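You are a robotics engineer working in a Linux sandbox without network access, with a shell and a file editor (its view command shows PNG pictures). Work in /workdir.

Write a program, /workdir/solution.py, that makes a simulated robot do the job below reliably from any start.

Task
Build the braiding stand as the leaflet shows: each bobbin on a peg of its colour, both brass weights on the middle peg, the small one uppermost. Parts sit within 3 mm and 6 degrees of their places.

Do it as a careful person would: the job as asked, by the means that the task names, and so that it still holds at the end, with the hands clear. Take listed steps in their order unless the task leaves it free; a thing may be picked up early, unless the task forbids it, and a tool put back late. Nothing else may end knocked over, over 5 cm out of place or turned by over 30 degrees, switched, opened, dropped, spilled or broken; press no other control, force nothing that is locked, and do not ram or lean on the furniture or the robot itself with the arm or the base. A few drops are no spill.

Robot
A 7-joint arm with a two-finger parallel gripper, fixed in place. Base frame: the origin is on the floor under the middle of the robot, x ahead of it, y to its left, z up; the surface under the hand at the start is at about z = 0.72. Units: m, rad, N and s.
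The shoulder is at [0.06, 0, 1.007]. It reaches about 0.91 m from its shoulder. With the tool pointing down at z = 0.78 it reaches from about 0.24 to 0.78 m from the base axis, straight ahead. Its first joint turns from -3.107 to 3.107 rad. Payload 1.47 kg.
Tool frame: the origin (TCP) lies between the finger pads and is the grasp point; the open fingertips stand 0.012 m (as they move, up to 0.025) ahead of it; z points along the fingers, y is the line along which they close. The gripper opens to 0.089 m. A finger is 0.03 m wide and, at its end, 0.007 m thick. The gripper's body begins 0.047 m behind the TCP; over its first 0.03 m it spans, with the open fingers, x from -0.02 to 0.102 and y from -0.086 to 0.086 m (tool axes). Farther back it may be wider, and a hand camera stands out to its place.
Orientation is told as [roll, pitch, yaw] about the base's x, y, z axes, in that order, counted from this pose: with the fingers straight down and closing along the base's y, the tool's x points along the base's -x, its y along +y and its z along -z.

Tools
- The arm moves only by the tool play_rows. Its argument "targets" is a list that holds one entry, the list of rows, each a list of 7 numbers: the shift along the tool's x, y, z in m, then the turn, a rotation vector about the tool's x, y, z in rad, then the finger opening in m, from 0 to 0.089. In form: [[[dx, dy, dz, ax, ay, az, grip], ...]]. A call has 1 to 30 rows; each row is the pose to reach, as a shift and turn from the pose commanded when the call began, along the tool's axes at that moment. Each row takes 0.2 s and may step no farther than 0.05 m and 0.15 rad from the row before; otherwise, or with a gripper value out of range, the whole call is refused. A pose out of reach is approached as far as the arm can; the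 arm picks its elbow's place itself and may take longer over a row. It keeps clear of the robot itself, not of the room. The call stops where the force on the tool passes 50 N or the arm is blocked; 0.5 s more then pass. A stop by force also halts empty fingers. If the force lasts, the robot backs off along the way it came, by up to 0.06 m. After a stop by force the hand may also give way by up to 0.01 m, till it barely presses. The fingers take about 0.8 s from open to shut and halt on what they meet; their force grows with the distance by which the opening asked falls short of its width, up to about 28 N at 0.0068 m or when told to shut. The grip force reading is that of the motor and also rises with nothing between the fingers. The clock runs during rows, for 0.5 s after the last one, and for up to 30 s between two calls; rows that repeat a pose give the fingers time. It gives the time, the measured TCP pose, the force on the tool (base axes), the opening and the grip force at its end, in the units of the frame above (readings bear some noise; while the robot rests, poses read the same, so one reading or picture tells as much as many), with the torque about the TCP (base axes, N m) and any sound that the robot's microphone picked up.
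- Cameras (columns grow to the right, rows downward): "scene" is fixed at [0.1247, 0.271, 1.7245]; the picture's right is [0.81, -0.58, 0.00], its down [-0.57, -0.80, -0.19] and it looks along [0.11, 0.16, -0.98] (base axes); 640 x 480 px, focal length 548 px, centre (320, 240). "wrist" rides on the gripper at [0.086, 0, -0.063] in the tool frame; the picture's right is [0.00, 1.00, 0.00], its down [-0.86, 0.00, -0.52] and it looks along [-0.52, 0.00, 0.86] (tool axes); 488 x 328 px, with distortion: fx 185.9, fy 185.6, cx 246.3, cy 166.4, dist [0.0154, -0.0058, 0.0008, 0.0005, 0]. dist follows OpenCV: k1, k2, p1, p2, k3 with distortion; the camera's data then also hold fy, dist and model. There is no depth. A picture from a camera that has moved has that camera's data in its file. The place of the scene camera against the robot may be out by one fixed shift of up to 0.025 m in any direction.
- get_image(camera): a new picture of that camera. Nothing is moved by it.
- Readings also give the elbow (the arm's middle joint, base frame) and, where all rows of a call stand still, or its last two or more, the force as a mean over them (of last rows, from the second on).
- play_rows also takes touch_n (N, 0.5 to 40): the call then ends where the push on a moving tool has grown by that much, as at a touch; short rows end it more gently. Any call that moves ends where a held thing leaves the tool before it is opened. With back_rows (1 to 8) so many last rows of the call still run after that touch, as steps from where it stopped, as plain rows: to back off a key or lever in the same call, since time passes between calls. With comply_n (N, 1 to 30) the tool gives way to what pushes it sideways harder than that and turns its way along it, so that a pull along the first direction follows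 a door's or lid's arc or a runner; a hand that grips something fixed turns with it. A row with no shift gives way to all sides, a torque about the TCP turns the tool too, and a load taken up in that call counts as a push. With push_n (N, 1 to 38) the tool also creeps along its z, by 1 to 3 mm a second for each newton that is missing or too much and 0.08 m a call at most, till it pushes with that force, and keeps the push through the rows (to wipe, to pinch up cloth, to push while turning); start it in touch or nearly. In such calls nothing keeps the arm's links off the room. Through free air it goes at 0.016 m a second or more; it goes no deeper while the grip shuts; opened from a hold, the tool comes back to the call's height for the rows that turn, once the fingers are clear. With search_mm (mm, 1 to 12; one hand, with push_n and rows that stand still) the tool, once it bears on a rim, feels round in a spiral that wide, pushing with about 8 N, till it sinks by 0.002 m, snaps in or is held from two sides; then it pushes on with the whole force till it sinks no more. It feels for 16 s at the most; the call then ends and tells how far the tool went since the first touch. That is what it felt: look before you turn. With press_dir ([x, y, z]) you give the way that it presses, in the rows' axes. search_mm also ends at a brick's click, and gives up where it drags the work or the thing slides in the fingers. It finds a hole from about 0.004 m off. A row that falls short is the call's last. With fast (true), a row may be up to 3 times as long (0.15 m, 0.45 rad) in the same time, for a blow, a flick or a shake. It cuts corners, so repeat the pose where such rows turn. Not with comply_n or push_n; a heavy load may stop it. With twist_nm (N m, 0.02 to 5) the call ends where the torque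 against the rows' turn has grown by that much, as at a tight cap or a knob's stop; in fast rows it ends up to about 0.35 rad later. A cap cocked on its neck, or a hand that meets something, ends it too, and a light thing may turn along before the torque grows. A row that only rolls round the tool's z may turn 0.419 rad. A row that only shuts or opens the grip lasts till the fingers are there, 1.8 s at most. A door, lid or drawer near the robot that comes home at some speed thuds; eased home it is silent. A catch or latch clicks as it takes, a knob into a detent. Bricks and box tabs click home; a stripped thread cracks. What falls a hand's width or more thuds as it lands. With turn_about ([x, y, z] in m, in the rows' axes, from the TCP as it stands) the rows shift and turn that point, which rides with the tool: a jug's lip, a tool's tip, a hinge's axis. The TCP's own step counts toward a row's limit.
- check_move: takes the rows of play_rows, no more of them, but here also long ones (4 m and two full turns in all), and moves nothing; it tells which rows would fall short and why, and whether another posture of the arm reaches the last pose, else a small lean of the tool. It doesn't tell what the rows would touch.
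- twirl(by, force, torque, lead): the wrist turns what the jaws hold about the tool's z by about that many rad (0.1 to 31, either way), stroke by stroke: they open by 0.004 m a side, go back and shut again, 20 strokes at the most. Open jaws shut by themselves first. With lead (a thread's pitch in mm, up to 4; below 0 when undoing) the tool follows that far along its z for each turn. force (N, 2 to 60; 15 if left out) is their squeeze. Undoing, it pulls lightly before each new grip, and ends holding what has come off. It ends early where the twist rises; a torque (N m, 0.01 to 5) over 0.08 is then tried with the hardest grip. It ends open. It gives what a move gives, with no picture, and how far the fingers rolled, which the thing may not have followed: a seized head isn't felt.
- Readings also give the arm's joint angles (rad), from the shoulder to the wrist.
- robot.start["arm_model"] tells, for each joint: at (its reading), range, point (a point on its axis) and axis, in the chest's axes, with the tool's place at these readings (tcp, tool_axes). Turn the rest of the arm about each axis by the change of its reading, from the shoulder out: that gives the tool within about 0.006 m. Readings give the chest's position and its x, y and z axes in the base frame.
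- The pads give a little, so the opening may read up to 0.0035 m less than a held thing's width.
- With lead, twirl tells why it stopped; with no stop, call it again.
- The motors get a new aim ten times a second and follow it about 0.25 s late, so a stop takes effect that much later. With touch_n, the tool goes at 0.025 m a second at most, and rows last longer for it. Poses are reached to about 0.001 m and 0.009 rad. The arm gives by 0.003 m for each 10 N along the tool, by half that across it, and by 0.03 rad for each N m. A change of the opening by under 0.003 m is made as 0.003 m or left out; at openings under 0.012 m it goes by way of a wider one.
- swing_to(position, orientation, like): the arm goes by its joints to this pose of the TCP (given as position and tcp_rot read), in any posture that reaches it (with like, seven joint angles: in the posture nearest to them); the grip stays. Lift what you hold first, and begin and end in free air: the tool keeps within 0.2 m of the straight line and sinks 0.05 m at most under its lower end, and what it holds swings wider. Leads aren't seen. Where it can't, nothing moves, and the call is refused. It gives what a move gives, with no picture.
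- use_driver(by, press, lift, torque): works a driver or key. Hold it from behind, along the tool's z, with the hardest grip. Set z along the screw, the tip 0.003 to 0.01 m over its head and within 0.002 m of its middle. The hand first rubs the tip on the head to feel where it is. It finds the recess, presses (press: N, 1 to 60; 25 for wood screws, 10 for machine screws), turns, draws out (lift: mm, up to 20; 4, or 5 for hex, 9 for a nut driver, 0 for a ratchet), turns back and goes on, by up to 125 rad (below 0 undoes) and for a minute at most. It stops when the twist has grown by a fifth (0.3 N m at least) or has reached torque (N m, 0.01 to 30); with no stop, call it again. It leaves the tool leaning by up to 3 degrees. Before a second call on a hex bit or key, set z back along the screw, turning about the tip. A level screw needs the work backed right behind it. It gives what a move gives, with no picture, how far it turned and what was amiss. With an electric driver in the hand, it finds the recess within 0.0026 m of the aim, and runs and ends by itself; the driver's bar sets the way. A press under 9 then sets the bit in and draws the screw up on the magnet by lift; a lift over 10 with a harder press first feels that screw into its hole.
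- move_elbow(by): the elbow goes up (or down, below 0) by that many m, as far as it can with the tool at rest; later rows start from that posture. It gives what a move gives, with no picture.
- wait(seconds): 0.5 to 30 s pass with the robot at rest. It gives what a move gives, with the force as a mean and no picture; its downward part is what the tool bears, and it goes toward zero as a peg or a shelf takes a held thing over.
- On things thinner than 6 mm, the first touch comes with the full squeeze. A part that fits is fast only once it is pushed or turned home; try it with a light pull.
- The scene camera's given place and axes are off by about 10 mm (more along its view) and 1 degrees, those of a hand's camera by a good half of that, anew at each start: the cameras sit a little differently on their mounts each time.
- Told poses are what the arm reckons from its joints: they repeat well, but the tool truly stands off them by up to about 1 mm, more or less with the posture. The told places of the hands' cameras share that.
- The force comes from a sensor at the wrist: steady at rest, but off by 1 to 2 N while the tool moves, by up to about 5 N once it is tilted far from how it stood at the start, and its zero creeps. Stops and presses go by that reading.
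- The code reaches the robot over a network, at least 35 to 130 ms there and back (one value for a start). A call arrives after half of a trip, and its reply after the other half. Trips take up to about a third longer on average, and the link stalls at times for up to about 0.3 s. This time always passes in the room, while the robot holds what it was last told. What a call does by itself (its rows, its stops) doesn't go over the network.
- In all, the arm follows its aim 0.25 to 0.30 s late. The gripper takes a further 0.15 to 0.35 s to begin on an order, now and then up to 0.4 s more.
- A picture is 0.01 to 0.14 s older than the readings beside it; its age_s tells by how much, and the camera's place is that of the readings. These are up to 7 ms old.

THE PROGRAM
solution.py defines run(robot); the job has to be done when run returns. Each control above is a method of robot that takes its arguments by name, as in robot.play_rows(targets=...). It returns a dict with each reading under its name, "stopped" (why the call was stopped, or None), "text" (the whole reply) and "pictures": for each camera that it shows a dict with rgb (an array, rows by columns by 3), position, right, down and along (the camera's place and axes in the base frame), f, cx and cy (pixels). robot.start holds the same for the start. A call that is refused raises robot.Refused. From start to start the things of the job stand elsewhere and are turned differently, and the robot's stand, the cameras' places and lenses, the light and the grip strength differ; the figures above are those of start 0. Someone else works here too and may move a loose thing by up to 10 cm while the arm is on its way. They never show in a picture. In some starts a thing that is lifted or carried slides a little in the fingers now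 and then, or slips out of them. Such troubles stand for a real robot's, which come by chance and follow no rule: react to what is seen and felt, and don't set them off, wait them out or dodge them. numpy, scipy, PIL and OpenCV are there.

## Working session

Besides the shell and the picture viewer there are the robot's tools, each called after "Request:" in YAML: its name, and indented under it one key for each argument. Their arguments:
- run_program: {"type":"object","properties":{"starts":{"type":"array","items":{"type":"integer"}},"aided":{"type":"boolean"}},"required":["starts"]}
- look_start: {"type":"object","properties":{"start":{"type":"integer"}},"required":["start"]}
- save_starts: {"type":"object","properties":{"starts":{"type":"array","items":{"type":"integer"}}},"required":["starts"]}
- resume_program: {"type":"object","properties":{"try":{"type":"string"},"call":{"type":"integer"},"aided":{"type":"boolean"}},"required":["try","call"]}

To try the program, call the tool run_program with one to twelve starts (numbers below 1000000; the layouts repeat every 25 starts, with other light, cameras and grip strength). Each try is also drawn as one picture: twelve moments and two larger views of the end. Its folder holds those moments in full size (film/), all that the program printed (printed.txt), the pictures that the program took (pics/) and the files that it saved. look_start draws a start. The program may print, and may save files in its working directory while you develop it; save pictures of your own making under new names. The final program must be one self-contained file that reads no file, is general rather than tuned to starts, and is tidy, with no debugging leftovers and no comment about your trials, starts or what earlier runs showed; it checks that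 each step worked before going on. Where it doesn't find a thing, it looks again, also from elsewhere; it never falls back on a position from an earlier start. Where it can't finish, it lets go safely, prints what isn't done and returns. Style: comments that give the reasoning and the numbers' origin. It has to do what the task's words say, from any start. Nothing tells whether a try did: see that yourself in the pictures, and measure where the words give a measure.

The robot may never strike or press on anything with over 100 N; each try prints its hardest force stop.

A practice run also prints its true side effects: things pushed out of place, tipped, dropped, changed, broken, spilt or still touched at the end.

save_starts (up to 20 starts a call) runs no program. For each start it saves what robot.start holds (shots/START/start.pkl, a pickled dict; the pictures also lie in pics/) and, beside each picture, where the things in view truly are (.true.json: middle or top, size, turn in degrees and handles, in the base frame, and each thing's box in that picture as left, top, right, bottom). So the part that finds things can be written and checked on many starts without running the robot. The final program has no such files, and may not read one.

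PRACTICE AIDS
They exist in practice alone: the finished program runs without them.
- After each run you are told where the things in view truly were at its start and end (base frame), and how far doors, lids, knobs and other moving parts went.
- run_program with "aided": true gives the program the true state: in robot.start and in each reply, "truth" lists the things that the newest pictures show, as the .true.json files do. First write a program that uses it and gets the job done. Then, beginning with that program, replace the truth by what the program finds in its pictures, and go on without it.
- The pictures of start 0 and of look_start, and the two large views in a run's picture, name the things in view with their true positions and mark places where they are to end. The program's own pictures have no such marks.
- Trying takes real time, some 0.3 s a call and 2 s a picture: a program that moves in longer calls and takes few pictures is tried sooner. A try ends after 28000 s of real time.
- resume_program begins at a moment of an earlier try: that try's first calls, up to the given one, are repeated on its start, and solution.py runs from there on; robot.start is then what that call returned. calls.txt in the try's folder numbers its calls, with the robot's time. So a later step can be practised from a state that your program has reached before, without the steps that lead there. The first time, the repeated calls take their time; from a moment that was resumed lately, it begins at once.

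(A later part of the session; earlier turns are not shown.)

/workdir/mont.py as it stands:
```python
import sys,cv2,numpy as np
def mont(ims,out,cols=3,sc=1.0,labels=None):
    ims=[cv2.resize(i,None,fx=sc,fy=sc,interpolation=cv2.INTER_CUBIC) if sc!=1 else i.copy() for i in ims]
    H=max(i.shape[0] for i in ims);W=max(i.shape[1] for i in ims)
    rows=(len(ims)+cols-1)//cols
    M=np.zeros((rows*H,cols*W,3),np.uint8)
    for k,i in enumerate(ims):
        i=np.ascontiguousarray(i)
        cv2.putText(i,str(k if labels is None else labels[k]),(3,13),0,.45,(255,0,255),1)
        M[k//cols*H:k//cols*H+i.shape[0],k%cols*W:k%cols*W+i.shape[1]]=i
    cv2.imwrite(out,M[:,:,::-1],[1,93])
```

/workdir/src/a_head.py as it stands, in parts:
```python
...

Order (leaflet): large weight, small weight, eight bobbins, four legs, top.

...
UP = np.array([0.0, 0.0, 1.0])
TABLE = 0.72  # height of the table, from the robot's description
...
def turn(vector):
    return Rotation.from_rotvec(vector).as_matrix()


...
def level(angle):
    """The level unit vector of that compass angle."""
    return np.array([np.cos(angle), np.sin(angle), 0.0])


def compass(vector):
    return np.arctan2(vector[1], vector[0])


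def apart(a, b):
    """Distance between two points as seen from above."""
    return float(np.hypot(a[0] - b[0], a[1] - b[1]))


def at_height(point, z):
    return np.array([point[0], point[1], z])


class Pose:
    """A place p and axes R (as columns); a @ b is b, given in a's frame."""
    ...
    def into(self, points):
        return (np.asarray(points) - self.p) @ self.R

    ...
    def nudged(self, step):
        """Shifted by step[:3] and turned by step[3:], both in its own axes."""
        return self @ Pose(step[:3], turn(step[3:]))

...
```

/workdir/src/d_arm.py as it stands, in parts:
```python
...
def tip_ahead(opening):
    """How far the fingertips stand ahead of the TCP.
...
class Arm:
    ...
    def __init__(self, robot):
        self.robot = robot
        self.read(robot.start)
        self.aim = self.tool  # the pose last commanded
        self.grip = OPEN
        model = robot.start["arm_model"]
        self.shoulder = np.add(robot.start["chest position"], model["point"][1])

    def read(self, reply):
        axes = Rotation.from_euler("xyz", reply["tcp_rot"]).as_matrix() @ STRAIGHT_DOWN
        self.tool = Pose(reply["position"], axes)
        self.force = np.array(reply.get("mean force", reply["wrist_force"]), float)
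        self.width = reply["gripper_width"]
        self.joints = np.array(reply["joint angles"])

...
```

View /workdir/start0/pics/000_scene.png

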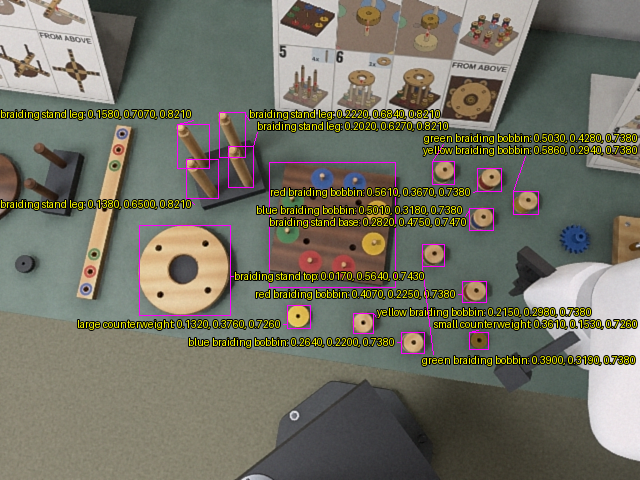

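```bash
cd /workdir && cat > src/b_shapes.py <<'EOF'


# -------------------------------------------------------------------- shapes
# A shape has its origin in the middle of its underside.  It gives its outline
# as seen from an eye (points and tangents, for the fit to a picture) and the
# distance of points from it (for hidden edges and for the hand's clearance).

def circle(radius, z, count, centre=(0.0, 0.0)):
    angle = (np.arange(count) + 0.5) * 2 * np.pi / count
    out = np.column_stack([np.cos(angle), np.sin(angle), np.zeros(count)])
    return at_height(centre, z) + radius * out, np.cross(UP, out)


def segment(a, b, count):
    along = np.subtract(b, a)
    points = a + along * (np.arange(count)[:, None] + 0.5) / count
    return points, np.tile(along / np.linalg.norm(along), (count, 1))


def joined(curves):
    return tuple(np.vstack(part) for part in zip(*curves))


class Turned:
    """A turned part: a stack of (radius, bottom, top) drums with chamfered rims."""

    def __init__(self, name, drums, holes=(), chamfer=0.001):
        self.name, self.drums, self.holes, self.chamfer = name, drums, holes, chamfer
        self.radius = max(drum[0] for drum in drums)
        self.height = drums[-1][2]

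    def outline(self, eye):
        curves = [circle(r, self.height, 16 if r < 0.01 else 32, at) for at, r in self.holes]
        for radius, bottom, top in self.drums:
            for z, face in ((top, 1), (bottom, -1)):
                # A chamfer has two rims; each is an outline where just one of
                # the two faces that meet there is turned to the eye.
                for r, h, normal in ((radius - self.chamfer, z, (0, face)),
                                     (radius, z - face * self.chamfer, (1, 0))):
                    points, tangents = circle(r, h, int(np.clip(2400 * radius, 16, 80)))
                    sight = eye - points
                    out, up = (sight * np.cross(tangents, UP)).sum(1), sight[:, 2]
                    rim = (out + face * up) * (out * normal[0] + up * normal[1]) < 0
                    curves.append((points[rim], tangents[rim]))
            graze = np.arccos(radius / max(np.hypot(*eye[:2]), radius))
            for side in (-graze, graze):
                foot = radius * level(compass(eye) + side)
                curves.append(segment(foot + bottom * UP, foot + top * UP,
                                      int((top - bottom) / 0.005) + 1))
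        return joined(curves)

    def distance(self, points):
        out, z = np.hypot(points[..., 0], points[..., 1]), points[..., 2]
        return np.min([np.maximum(out - r, np.maximum(bottom - z, z - top))
                       for r, bottom, top in self.drums], axis=0)


class Block:
    def __init__(self, name, length, width, height):
        self.name, self.height = name, height
        self.half = np.array([length, width, height]) / 2

    def distance(self, points):
        return (np.abs(points - self.half * UP) - self.half).max(-1)


class Board(Block):
    """The stand's base; its outline is the pattern on its upper face."""

    def outline(self, eye):
        corners = [self.half[0] * np.sqrt(2) * level(a) + self.height * UP for a in DIAGONALS]
        return joined([circle(DISC_RADIUS, self.height, 24, peg) for peg in PEGS]
                      + [circle(SOCKET_RADIUS, self.height, 16, at) for at in SOCKETS]
                      + [segment(corners[k - 1], corners[k], 24) for k in range(4)])


@dataclass(eq=False)
class Thing:
    shape: object
    pose: Pose

    def distance(self, points):
        return self.shape.distance(self.pose.into(points))


# The kit's measures, taken from pictures of its parts.
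DIAGONALS = np.pi / 4 + np.arange(4) * np.pi / 2
SOCKETS = [0.0594 * level(a) for a in DIAGONALS]  # the top's holes match them
PEGS = [0.0838 * level(k * np.pi / 2 + side * 0.3674) for k in range(4) for side in (-1, 1)]
DISC_RADIUS, SOCKET_RADIUS, BORE, TENON = 0.0205, 0.006, 0.004, 0.018
PEG_HEIGHT, MIDDLE_PEG_HEIGHT = 0.0215, 0.030  # over the base's face
BASE = Board("base", 0.204, 0.204, 0.024)
LARGE = Turned("large weight", [(0.020, 0, 0.013)], [((0, 0), BORE)])
SMALL = Turned("small weight", [(0.0145, 0, 0.013)], [((0, 0), BORE)])
BOBBIN = Turned("bobbin", [(0.017, 0, 0.0045), (0.015, 0.0045, 0.0315), (0.017, 0.0315, 0.036)],
                [((0, 0), BORE)], chamfer=0.0015)
LEG = Turned("leg", [(0.0057, 0, TENON), (0.0095, TENON, 0.168), (0.0057, 0.168, 0.186)])
TOP = Turned("top", [(0.081, 0, 0.018)],
             [((0, 0), 0.0266)] + [(at, SOCKET_RADIUS) for at in SOCKETS], chamfer=0.002)
EOF
cat > src/c_view.py <<'EOF'


# ------------------------------------------------------------------ pictures

class View:
    """One wrist picture.  `mount` is the correction to the camera's told place."""

    def __init__(self, picture, tool, opening, mount):
        self.rgb = np.asarray(picture["rgb"], np.float32)
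        left, _, right = np.linalg.svd(np.column_stack([picture[k] for k in ("right", "down", "along")]))
        self.told = Pose(picture["position"], left @ right)
        self.focal = np.array([picture["f"], picture.get("fy", picture["f"])])
        self.centre = np.array([picture["cx"], picture["cy"]])
        self.lens = picture.get("dist", np.zeros(5))
        self.tool, self.opening = tool, opening
        # Logarithms, so that differences don't depend on the light.  The table is
        # greenish; wood and brass are warmer, unless a glare has bleached them.
        self.log = np.log(self.rgb + 8)
        glare = np.clip((self.rgb[..., 0] - 215) / 40, 0, 1)
        self.warmth = self.log[..., 0] - self.log[..., 1] + 0.2 * glare
        self.set_mount(mount)

    def set_mount(self, mount):
        """Also masks the fingers, by a wide margin while the mount is unknown."""
        self.camera = self.told.nudged(mount)
        margin = 0.0015 if mount.any() else 0.008
        mask = np.zeros(self.warmth.shape, np.uint8)
        mask[2:int(0.89 * len(mask)), 2:-2] = 1  # the gripper's body may fill the lowest rows
        tip = tip_ahead(self.opening)
        for side in (-1, 1):
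            corners = [(x, side * (self.opening / 2 + y), tip - back)
                       for x in (-0.015 - margin, 0.015 + margin)
                       for back, thick in ((-margin, 0.008), (0.035, 0.014), (0.075, 0.04))
                       for y in (-margin, thick + margin)]
            hull = cv2.convexHull(self.project(self.tool.out(corners)).astype(np.int32))
            cv2.fillConvexPoly(mask, hull, 0)
        self.clear = mask.astype(np.float32)

    def project(self, points, camera=None):
        ray = (camera or self.camera).into(points)
        x, y = np.moveaxis(ray[..., :2] / np.maximum(ray[..., 2:], 1e-3), -1, 0)
        k1, k2, p1, p2, k3 = self.lens
        r2 = np.minimum(x * x + y * y, 4.0)  # the lens model holds only within the picture
        gain = 1 + r2 * (k1 + r2 * (k2 + r2 * k3))
        bent = [x * gain + 2 * p1 * x * y + p2 * (r2 + 2 * x * x),
                y * gain + 2 * p2 * x * y + p1 * (r2 + 2 * y * y)]
        return np.stack(bent, -1) * self.focal + self.centre

    @staticmethod
    def sample(image, pixels, smooth=cv2.INTER_LINEAR):
        grid = pixels.reshape(len(pixels), -1, 2).astype(np.float32)
        values = cv2.remap(image, grid, None, smooth)
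        return values.reshape(pixels.shape[:-1] + image.shape[2:])

    def at(self, image, points):
        """The image's values at these points, and whether the points are in sight."""
        pixels = np.clip(self.project(points), -1e4, 1e4)
        return self.sample(image, pixels), self.sample(self.clear, pixels) > 0.99

    def outline(self, thing, others=()):
        """Those points of the thing's outline that nothing hides, and their tangents."""
        points, tangents = thing.shape.outline(thing.pose.into(self.camera.p))
        world = thing.pose.out(points)
        sight = self.camera.p - world
        sight /= np.linalg.norm(sight, axis=1, keepdims=True)
        rays = world[:, None] + sight[:, None] * np.geomspace(0.003, 0.2, 40)[:, None]
        seen = self.at(self.clear, world)[1] & (thing.distance(rays).min(1) > -0.0007)
        for other in others:
            if other is not thing and apart(other.pose.p, thing.pose.p) < 0.3:
                seen &= other.distance(rays).min(1) > 0.001
        return points[seen], tangents[seen]

    def across(self, points, tangents):
        """Pixels of the points, and the outline's unit normals there."""
        pixels = self.project(points)
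        along = self.project(points + 1e-4 * tangents) - pixels
        along /= np.linalg.norm(along, axis=-1, keepdims=True) + 1e-12
        return pixels, along[..., ::-1] * [1, -1]

    def edges(self, points, tangents, reach):
        """The strongest change of colour within `reach` pixels across the outline."""
        pixels, normals = self.across(points, tangents)
        steps = np.arange(-reach - 1.5, reach + 1.51, 0.25)
        line = pixels[:, None] + steps[:, None] * normals[:, None]
        beside = normals[:, None, ::-1] * [1, -1]
        colour = sum(self.sample(self.rgb, line + k * beside, cv2.INTER_CUBIC) for k in (-0.8, 0, 0.8)) / 3
        change = np.linalg.norm(colour[:, 8:] - colour[:, :-8], axis=2)  # over 2 px, the blur's width
        best = change[:, 2:-2].argmax(1) + 2
        before, peak, after = (change[np.arange(len(best)), best + k] for k in (-2, 0, 2))
        offset = steps[best + 4] + 0.25 * (after - before) / np.maximum(2 * peak - before - after, 1e-6)
        found = (peak >= np.maximum(before, after)) & (peak > 10)  # grain stays under 10
        return pixels + offset[:, None] * normals, normals, found


def fit(thing, views, spread, others=(), reaches=(4, 2.5, 1.5, 1.5), mount=None):
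    """Move the thing till its outline lies on the pictures' edges.

    `spread` is how far it may lie from where it was (three shifts, three turns,
    in its own axes).  A `mount` that is given is fitted along with it.
    Returns the share of the outline that is borne out.
    """
    start = thing.pose
    spread = np.r_[spread, [] if mount is None else [0.01] * 3 + [0.02] * 3] + 1e-7
    step = np.r_[np.zeros(6), [] if mount is None else mount] / spread

    def misses(step, matches):
        step = step * spread
        pose = start.nudged(step[:6])
        return np.concatenate([
            ((view.project(pose.out(points), None if mount is None else view.told.nudged(step[6:]))
              - pixels) * normals).sum(1) for view, points, pixels, normals in matches])

    for reach in reaches:
        matches, total = [], 0
        for view in views:
            points, tangents = view.outline(thing, others)
            if len(points):
                pixels, normals, found = view.edges(thing.pose.out(points), tangents @ thing.pose.R.T, reach)
                matches.append((view, points[found], pixels[found], normals[found]))
                total += len(points)
        if total < 12:
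            return 0.0
        for _ in range(4):  # Gauss-Newton; weights after Cauchy, so that stray edges count little
            miss = misses(step, matches)
            slope = np.column_stack([(misses(step + 1e-3 * unit, matches) - miss) / 1e-3
                                     for unit in np.eye(len(step))])
            weighted = slope.T / ((0.2 * reach) ** 2 + miss ** 2)
            step = step - np.linalg.solve(weighted @ slope + np.eye(len(step)), weighted @ miss + step)
        thing.pose = start.nudged((step * spread)[:6])
        if mount is not None:
            mount[:] = (step * spread)[6:]
            for view in views:
                view.set_mount(mount)
    return float((np.abs(misses(step, matches)) < 0.7).sum() / total)
EOF
cat > src/c2_find.py <<'EOF'


# ------------------------------------------------------------ finding things

class Map:
    """A square of the table, cut into cells, onto which pictures are laid."""

    def __init__(self, centre, half, cell):
        self.cell = cell
        steps = np.arange(-half, half + cell / 2, cell)
        self.x, self.y = np.meshgrid(centre[0] + steps, centre[1] + steps)

    def points(self, z):
        return np.dstack([self.x, self.y, np.full_like(self.x, z)])

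    def moved(self, image, by):
        """At each cell, the image's value `by` farther on."""
        shift = np.float32([[1, 0, -by[0] / self.cell], [0, 1, -by[1] / self.cell]])
        return cv2.warpAffine(image, shift, image.shape[1::-1])

    def ring_mean(self, image, seen, inner, outer):
        """Mean of what is in sight on a ring round each cell, and the share in sight."""
        steps = np.arange(-np.ceil(outer / self.cell), np.ceil(outer / self.cell) + 1) * self.cell
        radius = np.hypot(*np.meshgrid(steps, steps))
        kernel = np.float32((radius >= inner) & (radius <= outer))
        total, share = (cv2.filter2D(np.float32(part), -1, kernel / kernel.sum(), borderType=cv2.BORDER_CONSTANT)
                        for part in (image * seen, seen))
        return total / np.maximum(share, 1e-3), share

    def peaks(self, score, least, gap, count):
        """The highest places of the score, at least `gap` apart: (point, score)."""
        score, found = score.copy(), []
        while len(found) < count and score.max() > least:
            best = np.unravel_index(score.argmax(), score.shape)
            found.append((np.array([self.x[best], self.y[best], TABLE]), float(score[best])))
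            score[np.hypot(self.x - self.x[best], self.y - self.y[best]) < gap] = 0
        return found


def spot_base(view):
    """The base by its eight discs: alike in pairs, and unlike the wood.  (Thing, score)"""
    area = Map(view.camera.p, 0.5, 0.003)
    log, seen = view.at(view.log, area.points(TABLE + BASE.height))
    hue = cv2.GaussianBlur((log - log.mean(2, keepdims=True)) * seen[..., None], (0, 0), 2)
    seen = cv2.erode(np.float32(seen), np.ones((7, 7)))
    best = (None, 0.0)
    for yaw in np.radians(np.arange(0, 90, 5)):
        axes = turn(yaw * UP)
        spots = [0.03 * level(k * np.pi / 2) for k in range(4)] + [0.12 * level(a) for a in DIAGONALS]
        wood = np.array([area.moved(hue, axes @ at) for at in spots])
        discs = np.array([area.moved(hue, axes @ at) for at in PEGS])
        plain = wood.mean(0)
        score = (np.linalg.norm(discs - plain, axis=-1).clip(0, 0.5).mean(0)
                 - np.linalg.norm(discs[::2] - discs[1::2], axis=-1).mean(0)
                 - np.linalg.norm(wood - plain, axis=-1).mean(0))
        score *= np.min([area.moved(seen, axes @ at) for at in PEGS], axis=0)
        for point, value in area.peaks(score, best[1], 1.0, 1):
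            best = (Thing(BASE, Pose(point, axes)), value)
    return best
EOF
cat > dev.py <<'EOF'
import pickle,time,sys
from mont import mont
exec(''.join(open(f'/workdir/src/{n}.py').read() for n in ('a_head','b_shapes','c_view','c2_find','d_arm')))
STARTS=(1,2,4,13,18,31,44,45)
def load(s,mount=None):
    L=pickle.load(open(f'/workdir/runs/011_start{s}/log.pkl','rb'))
    mount=np.zeros(6) if mount is None else mount
    V=[View(l['pic'],Pose(l['p'],l['R']),l['w'],mount) for l in L]
    return L,V
def tru(l,name): return [t for t in l['truth'] if name in t['name']]
def draw(v,things,others=(),sc=3,crop=None,edges=None):
    im=v.rgb*(.6+.4*v.clear[...,None]); im=cv2.resize(np.clip(im,0,255).astype(np.uint8),None,fx=sc,fy=sc,interpolation=cv2.INTER_CUBIC)
    allp=[]
    for t in things:
        p,tg=v.outline(t,others)
        if not len(p): continue
        uv=v.project(t.pose.out(p)); allp.append(uv)
        for q in uv: cv2.circle(im,tuple(((q+.5)*sc-.5).round().astype(int)),1,(255,0,255),-1)
        if edges:
            e,n,f=v.edges(t.pose.out(p),tg@t.pose.R.T,edges)
            for q in e[f]: cv2.circle(im,tuple(((q+.5)*sc-.5).round().astype(int)),1,(0,255,255),-1)
    if crop and allp:
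        a=np.vstack(allp); c=(a.min(0)+a.max(0))/2*sc; h=crop*sc//2
        im=cv2.getRectSubPix(im,(2*h,2*h),tuple(map(float,c.round()+.5)))
    return im
EOF
cat > t1.py <<'EOF'
from dev import *
out={}
for s in STARTS:
    L,V=load(s); b=tru(L[1],'base')[0]
    t=time.time(); R=[spot_base(v) for v in V[:8]]
    print(s,[(round(r[1],2),round(apart(r[0].pose.p,b['centre'])*1e3)) for r in R if r[0]],round(time.time()-t,1))
    base=R[1][0]; mount=np.zeros(6); t=time.time()
    f0=fit(base,[V[1]],[.01,.01,.01,0,0,.1],reaches=(5,3,2))
    base.pose=Pose(at_height(base.pose.p,TABLE),base.pose.R)
    f=fit(base,V[:6],[.02,.02,0,0,0,.1],reaches=(9,7,5,3,2,1.5,1.5),mount=mount)
    print('   ',round(f0,2),round(f,2),((base.pose.p-b['centre'])[:2]*1e3).round(1),(mount*1e3).round(1),[round(fit(Thing(BASE,base.pose),[v],np.zeros(6),reaches=(1.5,)),2) for v in V[:6]],round(time.time()-t,1))
    out[s]=(mount,base.pose.p,base.pose.R)
pickle.dump(out,open('cal.pkl','wb'))
EOF
python t1.py
```

```text
1 [(0.14, 105), (0.41, 10), (0.15, 437), (0.41, 2), (0.42, 6), (0.39, 6), (0.15, 290), (0.06, 307)] 6.4
    0.93 0.93 [0.6 0.5] [-4.5 -2.1 11.   0.4  1.2  4.2] [0.86, 0.93, 0.92, 0.96, 0.95, 0.92] 0.3
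2 [(0.12, 345), (0.41, 10), (0.17, 433), (0.39, 8), (0.4, 3), (0.4, 10), (0.11, 308), (0.05, 332)] 6.2
    0.93 0.93 [-0.  -0.3] [-0.2 -1.8  1.7 -6.2  6.7  4.5] [0.85, 0.94, 0.91, 0.94, 0.95, 0.96] 0.3
4 [(0.12, 233), (0.41, 10), (0.16, 444), (0.4, 5), (0.4, 13), (0.42, 9), (0.11, 477), (0.04, 267)] 6.1
    0.93 0.94 [0.6 0.5] [-0.3 -5.9 -0.8 -0.2  2.8  5.7] [0.9, 0.93, 0.94, 0.95, 0.96, 0.93] 0.3
13 [(0.09, 339), (0.41, 4), (0.18, 439), (0.39, 11), (0.4, 9), (0.4, 8), (0.09, 483), (0.04, 277)] 6.2
    0.92 0.91 [-0.3 -0.8] [ 3.9 -1.3 -2.2  0.2  4.8 -3.9] [0.87, 0.91, 0.87, 0.92, 0.91, 0.94] 0.3
18 [(0.14, 262), (0.4, 10), (0.14, 416), (0.4, 6), (0.39, 15), (0.41, 10), (0.1, 501), (0.04, 355)] 6.3
    0.92 0.94 [-0.5 -0.5] [-0.8 -3.1 -8.7  1.8  6.6  1.7] [0.91, 0.93, 0.93, 0.95, 0.94, 0.96] 0.3
31 [(0.14, 224), (0.4, 12), (0.15, 451), (0.39, 3), (0.39, 13), (0.39, 10), (0.11, 465), (0.04, 157)] 6.2
    0.93 0.93 [-1.1  0.3] [ 0.4 -3.9 -2.2  1.6  6.5 -2.6] [0.91, 0.93, 0.91, 0.92, 0.94, 0.95] 0.3
44 [(0.14, 240), (0.41, 7), (0.15, 414), (0.4, 8), (0.41, 13), (0.41, 5), (0.13, 498), (0.07, 234)] 6.0
    0.92 0.94 [ 0.4 -0.3] [  2.8  -2.6 -10.4   7.    2.5  -0.2] [0.9, 0.95, 0.91, 0.93, 0.96, 0.94] 0.3
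45 [(0.09, 328), (0.38, 9), (0.16, 438), (0.37, 16), (0.38, 2), (0.39, 12), (0.1, 490), (0.03, 435)] 6.0
    0.87 0.89 [0.4 0.7] [ 4.2  5.4 -6.7 -4.1  5.4 -2.9] [0.82, 0.88, 0.78, 0.91, 0.89, 0.94] 0.3
```

```bash
cd /workdir && cat >> src/c2_find.py <<'EOF'


def spot_discs(shape, views, area, count):
    """Places where pictures agree on a warm, round face of that size with a dark hole."""
    hole, scores, weights = shape.holes[0][1], [], []
    for view in views:
        points = area.points(TABLE + shape.height + (0.012 if shape is TOP else 0))  # it lies on a block
        warmth, seen = view.at(view.warmth, points)
        light = view.at(view.log[..., 0], points)[0]
        face, share = area.ring_mean(warmth, seen, hole + 0.002, shape.radius - 0.002)
        round_it = area.ring_mean(warmth, seen, shape.radius + 0.002, shape.radius + 0.007)[0]
        in_hole, hole_share = area.ring_mean(light, seen, 0, 0.6 * hole)
        dark = area.ring_mean(light, seen, hole + 0.002, min(3 * hole, shape.radius))[0] - in_hole
        scores.append(np.sqrt(np.clip((face - round_it) / 0.25, 0, 1) * np.clip(dark / 0.6, 0, 1)))
        # Near, steep views count most.
        steep = (view.camera.p[2] - TABLE) / np.linalg.norm(points - view.camera.p, axis=-1)
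        weights.append((np.minimum(share, hole_share) > 0.6) * steep ** 3)
    score = np.sum(np.multiply(scores, weights), 0) / np.maximum(np.sum(weights, 0), 0.3)
    return area.peaks(score, 0.2, 1.5 * shape.radius, count)


def spot_legs(views, area, count):
    """Places where pictures agree on an upright, warm bar of a leg's width."""
    total, weight = 0, 0
    for view in views:
        side = np.cross(UP, area.points(0) - view.camera.p)
        side *= 1.8 * LEG.radius / (np.linalg.norm(side, axis=-1, keepdims=True) + 1e-9)
        for z in TABLE + np.linspace(0.04, 0.17, 8):
            (left, _), (middle, seen), (right, _) = (
                view.at(view.warmth, area.points(z) + k * side) for k in (-1, 0, 1))
            total = total + seen * np.clip((middle - (left + right) / 2) / 0.25, 0, 1)
            weight = weight + seen
    return area.peaks(total / np.maximum(weight, 16), 0.2, 0.025, count)
EOF
cat > t2.py <<'EOF'
from dev import *
C=pickle.load(open('cal.pkl','rb'))
for s in STARTS:
    m,p,R=C[s]; L,V=load(s,m); base=Thing(BASE,Pose(p,R)); V=V[:6]
    T={}
    for l in L[:6]:
        for t in l['truth']: T[(t['name'],tuple(t['centre']))]=t
    T=list(T.values())
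    print('START',s)
    for shape,name,n in ((BOBBIN,'bobbin',11),(LARGE,'large',3),(SMALL,'small',4),(TOP,'top',2),(LEG,' leg',6)):
        t0=time.time()
        F=spot_legs(V,Map(p,.48,.003),n) if shape is LEG else spot_discs(shape,V,Map(p,.48,.004 if shape is TOP else .0015),n)
        o=[]
        for q,sc in F:
            th=Thing(shape,Pose(q+UP*(.008 if shape is LEG else .014 if shape is TOP else 0)))
            f=fit(th,V,[.003,.003,.0005,0,0,0] if shape is not TOP else [.005,.005,.005,.1,.1,0],[base],reaches=(3,2,1.5))
            t=min(T,key=lambda t:apart(t['centre'],th.pose.p)); d=apart(t['centre'],th.pose.p)
            o.append('%.2f/%.2f'%(sc,f)+(('' if name in t['name'] else '!'+t['name'][:3])+'(%.0f)'%(d*1e3) if d<.02 else '!'))
        print('  ',name,' '.join(o),'%.1fs'%(time.time()-t0))
EOF
python t2.py
```

```text
START 1
   bobbin 1.00/0.70(1) 1.00/0.72(1) 0.98/0.25! 0.92/0.14! 0.90/0.73(1) 0.90/0.67(1) 0.90/0.79(1) 0.88/0.71(0) 0.84/0.27! 0.81/0.78(1) 0.80/0.77(1) 1.1s
   large 1.00/0.19! 0.98/0.73(1) 0.97/0.30!sma(1) 0.7s
   small 1.00/0.46! 1.00/0.39! 0.96/0.33! 0.95/0.83(0) 0.7s
   top 1.00/0.37(2) 0.62/0.19! 0.3s
    leg 0.95/0.51(1) 0.93/0.56(2) 0.92/0.65(1) 0.85/0.62(2) 0.74/0.19! 0.69/0.18! 0.8s
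START 2
   bobbin 1.00/0.78(0) 1.00/0.78(0) 1.00/0.73(1) 0.95/0.80(0) 0.91/0.71(0) 0.90/0.86(1) 0.89/0.72(0) 0.73/0.25! 0.71/0.21! 0.69/0.22! 0.68/0.10! 1.0s
   large 1.00/0.35! 0.99/0.77(0) 0.98/0.20!sma(1) 0.7s
   small 1.00/0.81(1) 1.00/0.45! 0.90/0.35! 0.71/0.48!lar(0) 0.7s
   top 1.00/0.25(3) 0.54/0.16! 0.2s
    leg 1.00/0.63(0) 0.99/0.72(1) 0.90/0.38(3) 0.87/0.28(5) 0.74/0.19! 0.73/0.18! 0.8s
START 4
   bobbin 1.00/0.12! 1.00/0.14! 1.00/0.72(1) 1.00/0.80(1) 1.00/0.74(0) 1.00/0.67(1) 0.93/0.76(1) 0.93/0.81(1) 0.83/0.22!sma(10) 0.75/0.22! 0.75/0.72(1) 1.0s
   large 1.00/0.74(1) 1.00/0.39! 1.00/0.33! 0.7s
   small 1.00/0.32! 1.00/0.42! 1.00/0.74(1) 1.00/0.36! 0.7s
   top 0.98/0.47(1) 0.50/0.16! 0.2s
    leg 0.97/0.62(1) 0.97/0.43(6) 0.95/0.41(2) 0.94/0.59(0) 0.92/0.34! 0.72/0.17! 0.7s
START 13
   bobbin 0.98/0.74(1) 0.98/0.78(1) 0.98/0.79(0) 0.96/0.78(1) 0.94/0.80(1) 0.91/0.74(1) 0.89/0.69(0) 0.80/0.25! 0.78/0.29!lar(12) 0.76/0.21!sma(12) 0.74/0.77(0) 1.0s
   large 0.97/0.74(1) 0.94/0.23!sma(0) 0.85/0.00! 0.7s
   small 0.90/0.70(1) 0.81/0.46!lar(1) 0.74/0.38! 0.72/0.00! 0.7s
   top 1.00/0.58(1) 0.73/0.11! 0.2s
    leg 0.99/0.76(1) 0.98/0.54(1) 0.96/0.75(0) 0.90/0.58(1) 0.84/0.17! 0.78/0.16!red(4) 0.8s
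START 18
   bobbin 1.00/0.71(1) 1.00/0.74(1) 0.97/0.77(1) 0.96/0.76(1) 0.96/0.86(1) 0.94/0.75(1) 0.89/0.18! 0.89/0.89(1) 0.88/0.28! 0.82/0.73(0) 0.80/0.27!sma(9) 1.0s
   large 1.00/0.75(0) 0.95/0.35!sma(7) 0.93/0.36! 0.7s
   small 0.99/0.91(1) 0.96/0.45! 0.93/0.27! 0.91/0.39! 0.6s
   top 1.00/0.30(6) 0.60/0.14! 0.2s
    leg 0.99/0.62(1) 0.97/0.63(1) 0.97/0.55(1) 0.95/0.60(1) 0.81/0.31! 0.74/0.23! 0.7s
START 31
   bobbin 1.00/0.18! 1.00/0.68(0) 1.00/0.71(0) 1.00/0.74(1) 1.00/0.75(1) 0.91/0.80(0) 0.89/0.72(1) 0.86/0.79(0) 0.83/0.75(1) 0.80/0.33! 0.79/0.31! 1.0s
   large 1.00/0.27! 0.99/0.34! 0.92/0.84(1) 0.6s
   small 1.00/0.38! 1.00/0.46! 0.90/0.36! 0.88/0.76(1) 0.7s
   top 0.98/0.35(2) 0.65/0.21! 0.2s
    leg 0.99/0.65(1) 0.97/0.40(3) 0.93/0.71(1) 0.90/0.45(1) 0.80/0.45! 0.67/0.16! 0.8s
START 44
   bobbin 1.00/0.82(1) 1.00/0.71(1) 1.00/0.77(0) 0.97/0.82(1) 0.95/0.67(1) 0.91/0.77(1) 0.90/0.77(1) 0.85/0.34! 0.82/0.23! 0.80/0.73(1) 0.67/0.30! 1.0s
   large 1.00/0.89(1) 0.95/0.24!sma(1) 0.92/0.34! 0.7s
   small 0.99/0.78(0) 0.92/0.33! 0.80/0.44! 0.78/0.47!lar(1) 0.7s
   top 1.00/0.25(7) 0.70/0.13! 0.2s
    leg 0.96/0.77(1) 0.94/0.34(4) 0.93/0.78(1) 0.87/0.60(1) 0.71/0.22! 0.70/0.17! 0.8s
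START 45
   bobbin 1.00/0.69(1) 0.98/0.76(1) 0.97/0.74(1) 0.94/0.77(1) 0.85/0.76(1) 0.83/0.29! 0.81/0.67(1) 0.81/0.80(0) 0.79/0.24! 0.76/0.37! 0.74/0.32! 1.1s
   large 1.00/0.70(1) 0.96/0.26! 0.94/0.35! 0.7s
   small 0.96/0.47! 0.95/0.29! 0.91/0.83(0) 0.72/0.21!red(12) 0.7s
   top 0.93/0.31(2) 0.52/0.15! 0.2s
    leg 0.99/0.64(1) 0.96/0.68(0) 0.95/0.58(1) 0.94/0.44(2) 0.75/0.13! 0.73/0.24!blu(16) 0.8s
```

```bash
cd /workdir && cat > t3.py <<'EOF'
from dev import *
C=pickle.load(open('cal.pkl','rb'))
ims=[];lab=[]
for s in (1,18,31):
    m,p,R=C[s]; L,V=load(s,m); base=Thing(BASE,Pose(p,R))
    for i,name,shape in ((8,'large',LARGE),(9,'small',SMALL),(9,'bobbin',BOBBIN),(11,'bobbin',BOBBIN)):
        v=V[i]; ts=tru(L[i],name)
        ts=[t for t in ts if v.at(v.clear,np.array([t['centre']]))[1][0]]
        if not ts: continue
        t=min(ts,key=lambda t:apart(t['centre'],v.camera.p))
        th=Thing(shape,Pose(at_height(t['centre'],TABLE)))
        f=fit(th,[v],[.003,.003,.003,0,0,0]); print(s,name,round(f,2),((th.pose.p-at_height(t['centre'],TABLE))*1e3).round(1))
        ims.append(draw(v,[th],sc=5,crop=72,edges=2)); lab.append(f'{s} {name}')
mont(ims,'v/a.jpg',4,1,lab)
EOF
python t3.py
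```

```text
1 large 0.87 [ 0.7  0.7 -0.3]
1 small 0.89 [-0.5 -0.3 -6.5]
1 bobbin 0.64 [ 1.9  0.1 -1.2]
1 bobbin 0.1 [-1.   0.6 -2.5]
18 large 0.99 [-1.  -0.9 -6.7]
18 small 0.93 [-1.1  0.9 -4.9]
18 bobbin 0.89 [-0.2  0.  -2. ]
18 bobbin 0.88 [-0.8  0.1 -2.3]
31 large 0.94 [-0.7 -0.6 -4.6]
31 small 0.95 [ -2.1  -2.9 -12.5]
31 bobbin 0.65 [-0.5  0.6  1.1]
31 bobbin 0.79 [-0.6 -0.4 -1.9]
```

View /workdir/v/a.jpg

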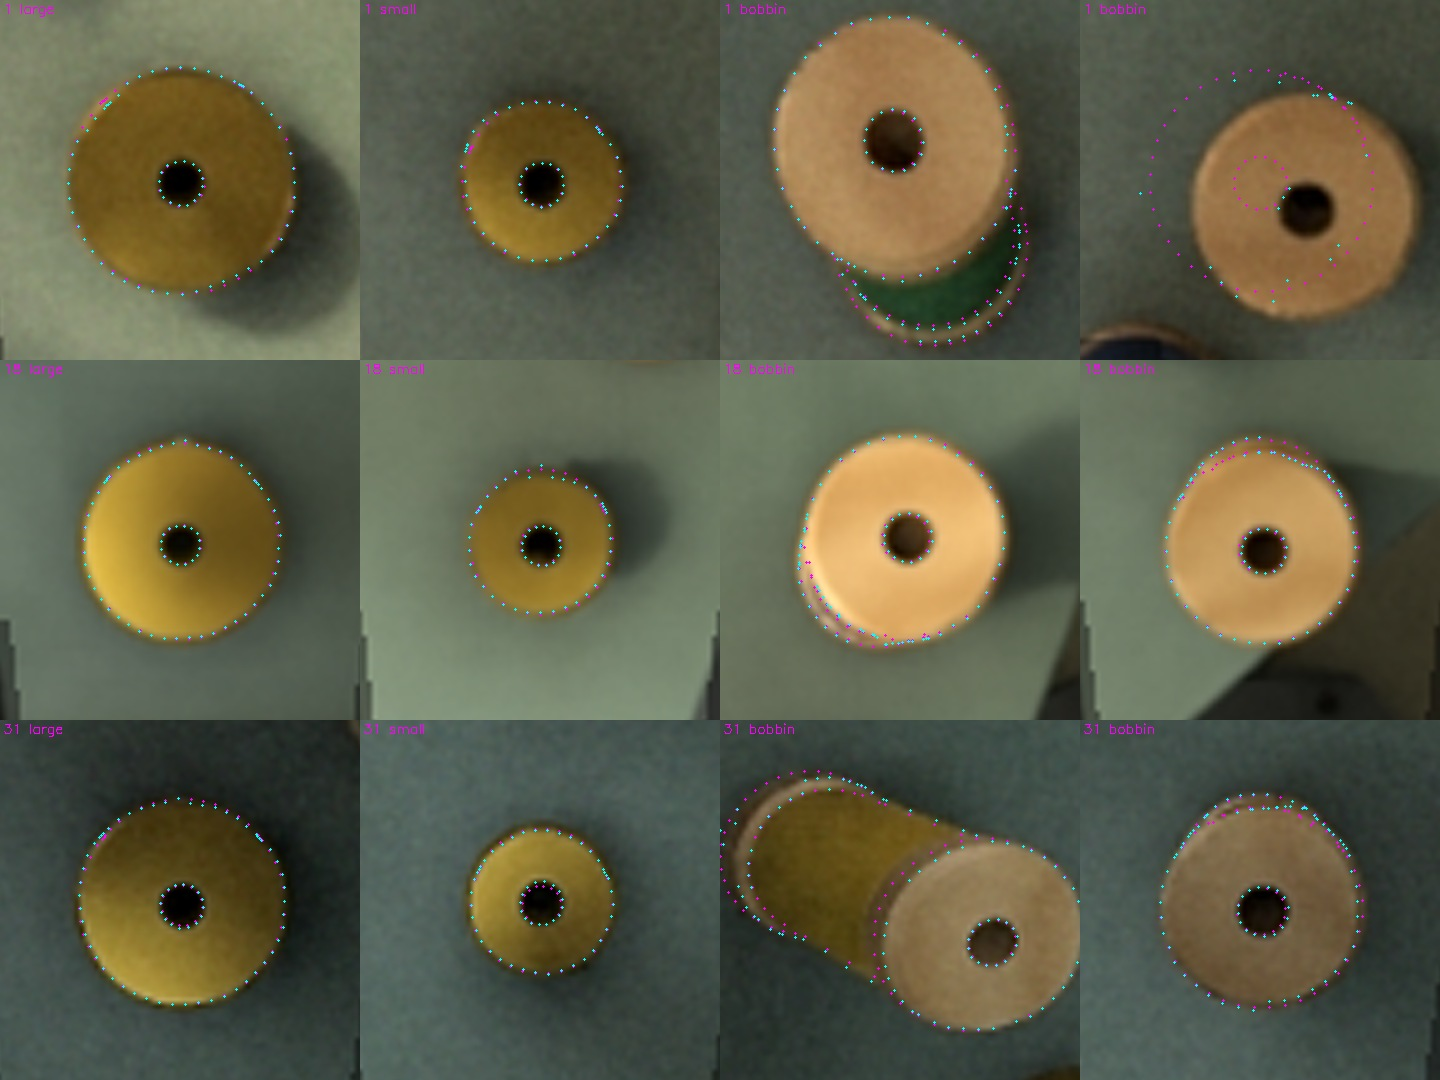

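```bash
cd /workdir && cat > t4.py <<'EOF'
from dev import *
L0=pickle.load(open('runs/004_start0/log.pkl','rb'))
m=np.zeros(6)
V=[View(l['pic'],Pose(l['p'],l['R']),l['w'],m) for l in L0 if l['cam']=='wrist'][:6]
base=Thing(BASE,Pose([.282,.475,TABLE],turn(UP*np.radians(-44))))
print(fit(base,V,[.02,.02,0,0,0,.1],reaches=(9,7,5,3,2,1.5,1.5),mount=m),m*1e3,base.pose.p)
pickle.dump(m,open('cal0.pkl','wb'))
ims=[];lab=[]
for r in ('007','008'):
    L=pickle.load(open(f'runs/{r}_start0/log.pkl','rb'))
    for i,l in enumerate(L):
        if l['cam']=='wrist':
            v=View(l['pic'],Pose(l['p'],l['R']),l['w'],m); ims.append((v.rgb*(.6+.4*v.clear[...,None])).astype(np.uint8)); lab.append(f"{r} {i} {l['tag']}")
print(lab)
mont(ims[-12:],'v/a.jpg',3,1,lab[-12:])
EOF
python t4.py
```

```text
Traceback (most recent call last):
  File "/workdir/t4.py", line 4, in <module>
    V=[View(l['pic'],Pose(l['p'],l['R']),l['w'],m) for l in L0 if l['cam']=='wrist'][:6]
                                         ~^^^^^
KeyError: 'w'
```

View /workdir/v/a.jpg

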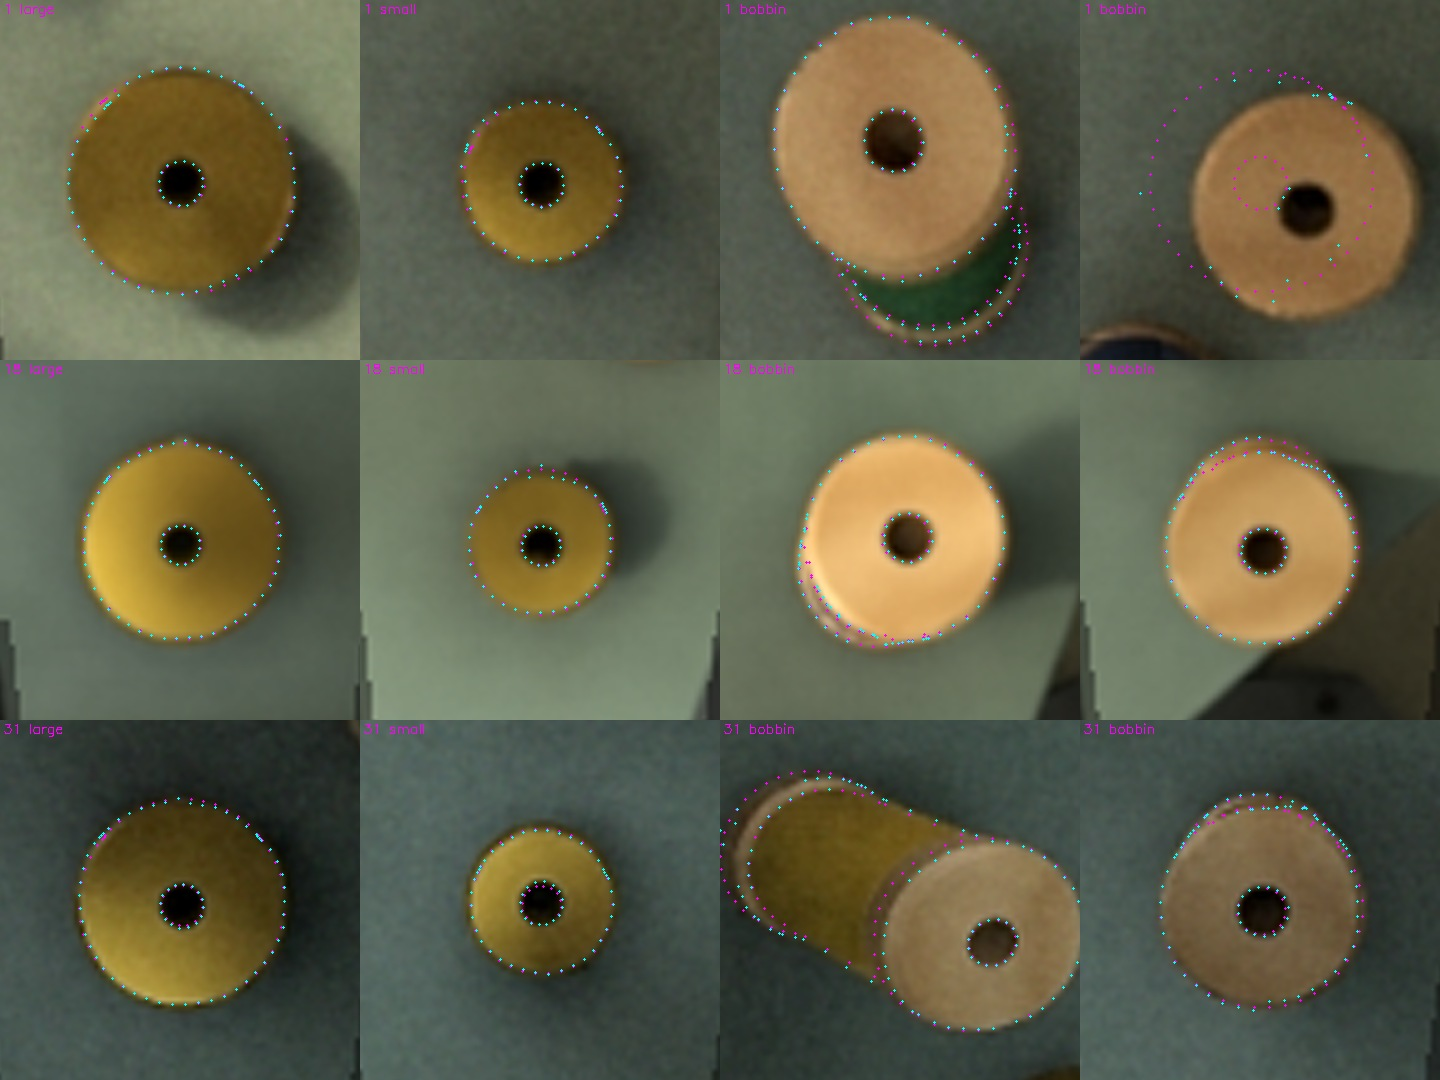

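```bash
cd /workdir && sed -i "s/V=\[View(l\['pic'\],Pose(l\['p'\],l\['R'\]),l\['w'\],m) for l in L0/V=[View(l['pic'],Pose(l['p'],l['R']),.089,m) for l in L0/" t4.py && python t4.py
```

```text
0.9006622516556292 [ 1.93277219 -3.77411594 -7.31552546 -7.96354669  9.11414383  1.50108627] [0.28290909 0.47457743 0.72      ]
['007 0 open', '007 1 held', '007 2 over', '007 3 after', '007 4 after', '007 5 after', '007 6 after', '007 7 after', '007 8 after', '007 9 after', '007 10 done', '007 11 leg', '007 12 open', '007 13 held', '007 14 over', '007 15 close', '007 16 after', '007 17 after', '007 18 after', '007 19 after', '007 20 after', '007 21 after', '007 22 after', '007 23 done', '008 0 large above', '008 1 large open', '008 2 large held', '008 3 large hover', '008 4 large end', '008 5 large done', '008 6 bobbin above', '008 7 bobbin open', '008 8 bobbin held', '008 9 bobbin hover', '008 10 bobbin end', '008 11 bobbin done', '008 12 leg above', '008 13 leg open', '008 14 leg held', '008 15 leg hover', '008 16 leg end', '008 17 leg done']
```

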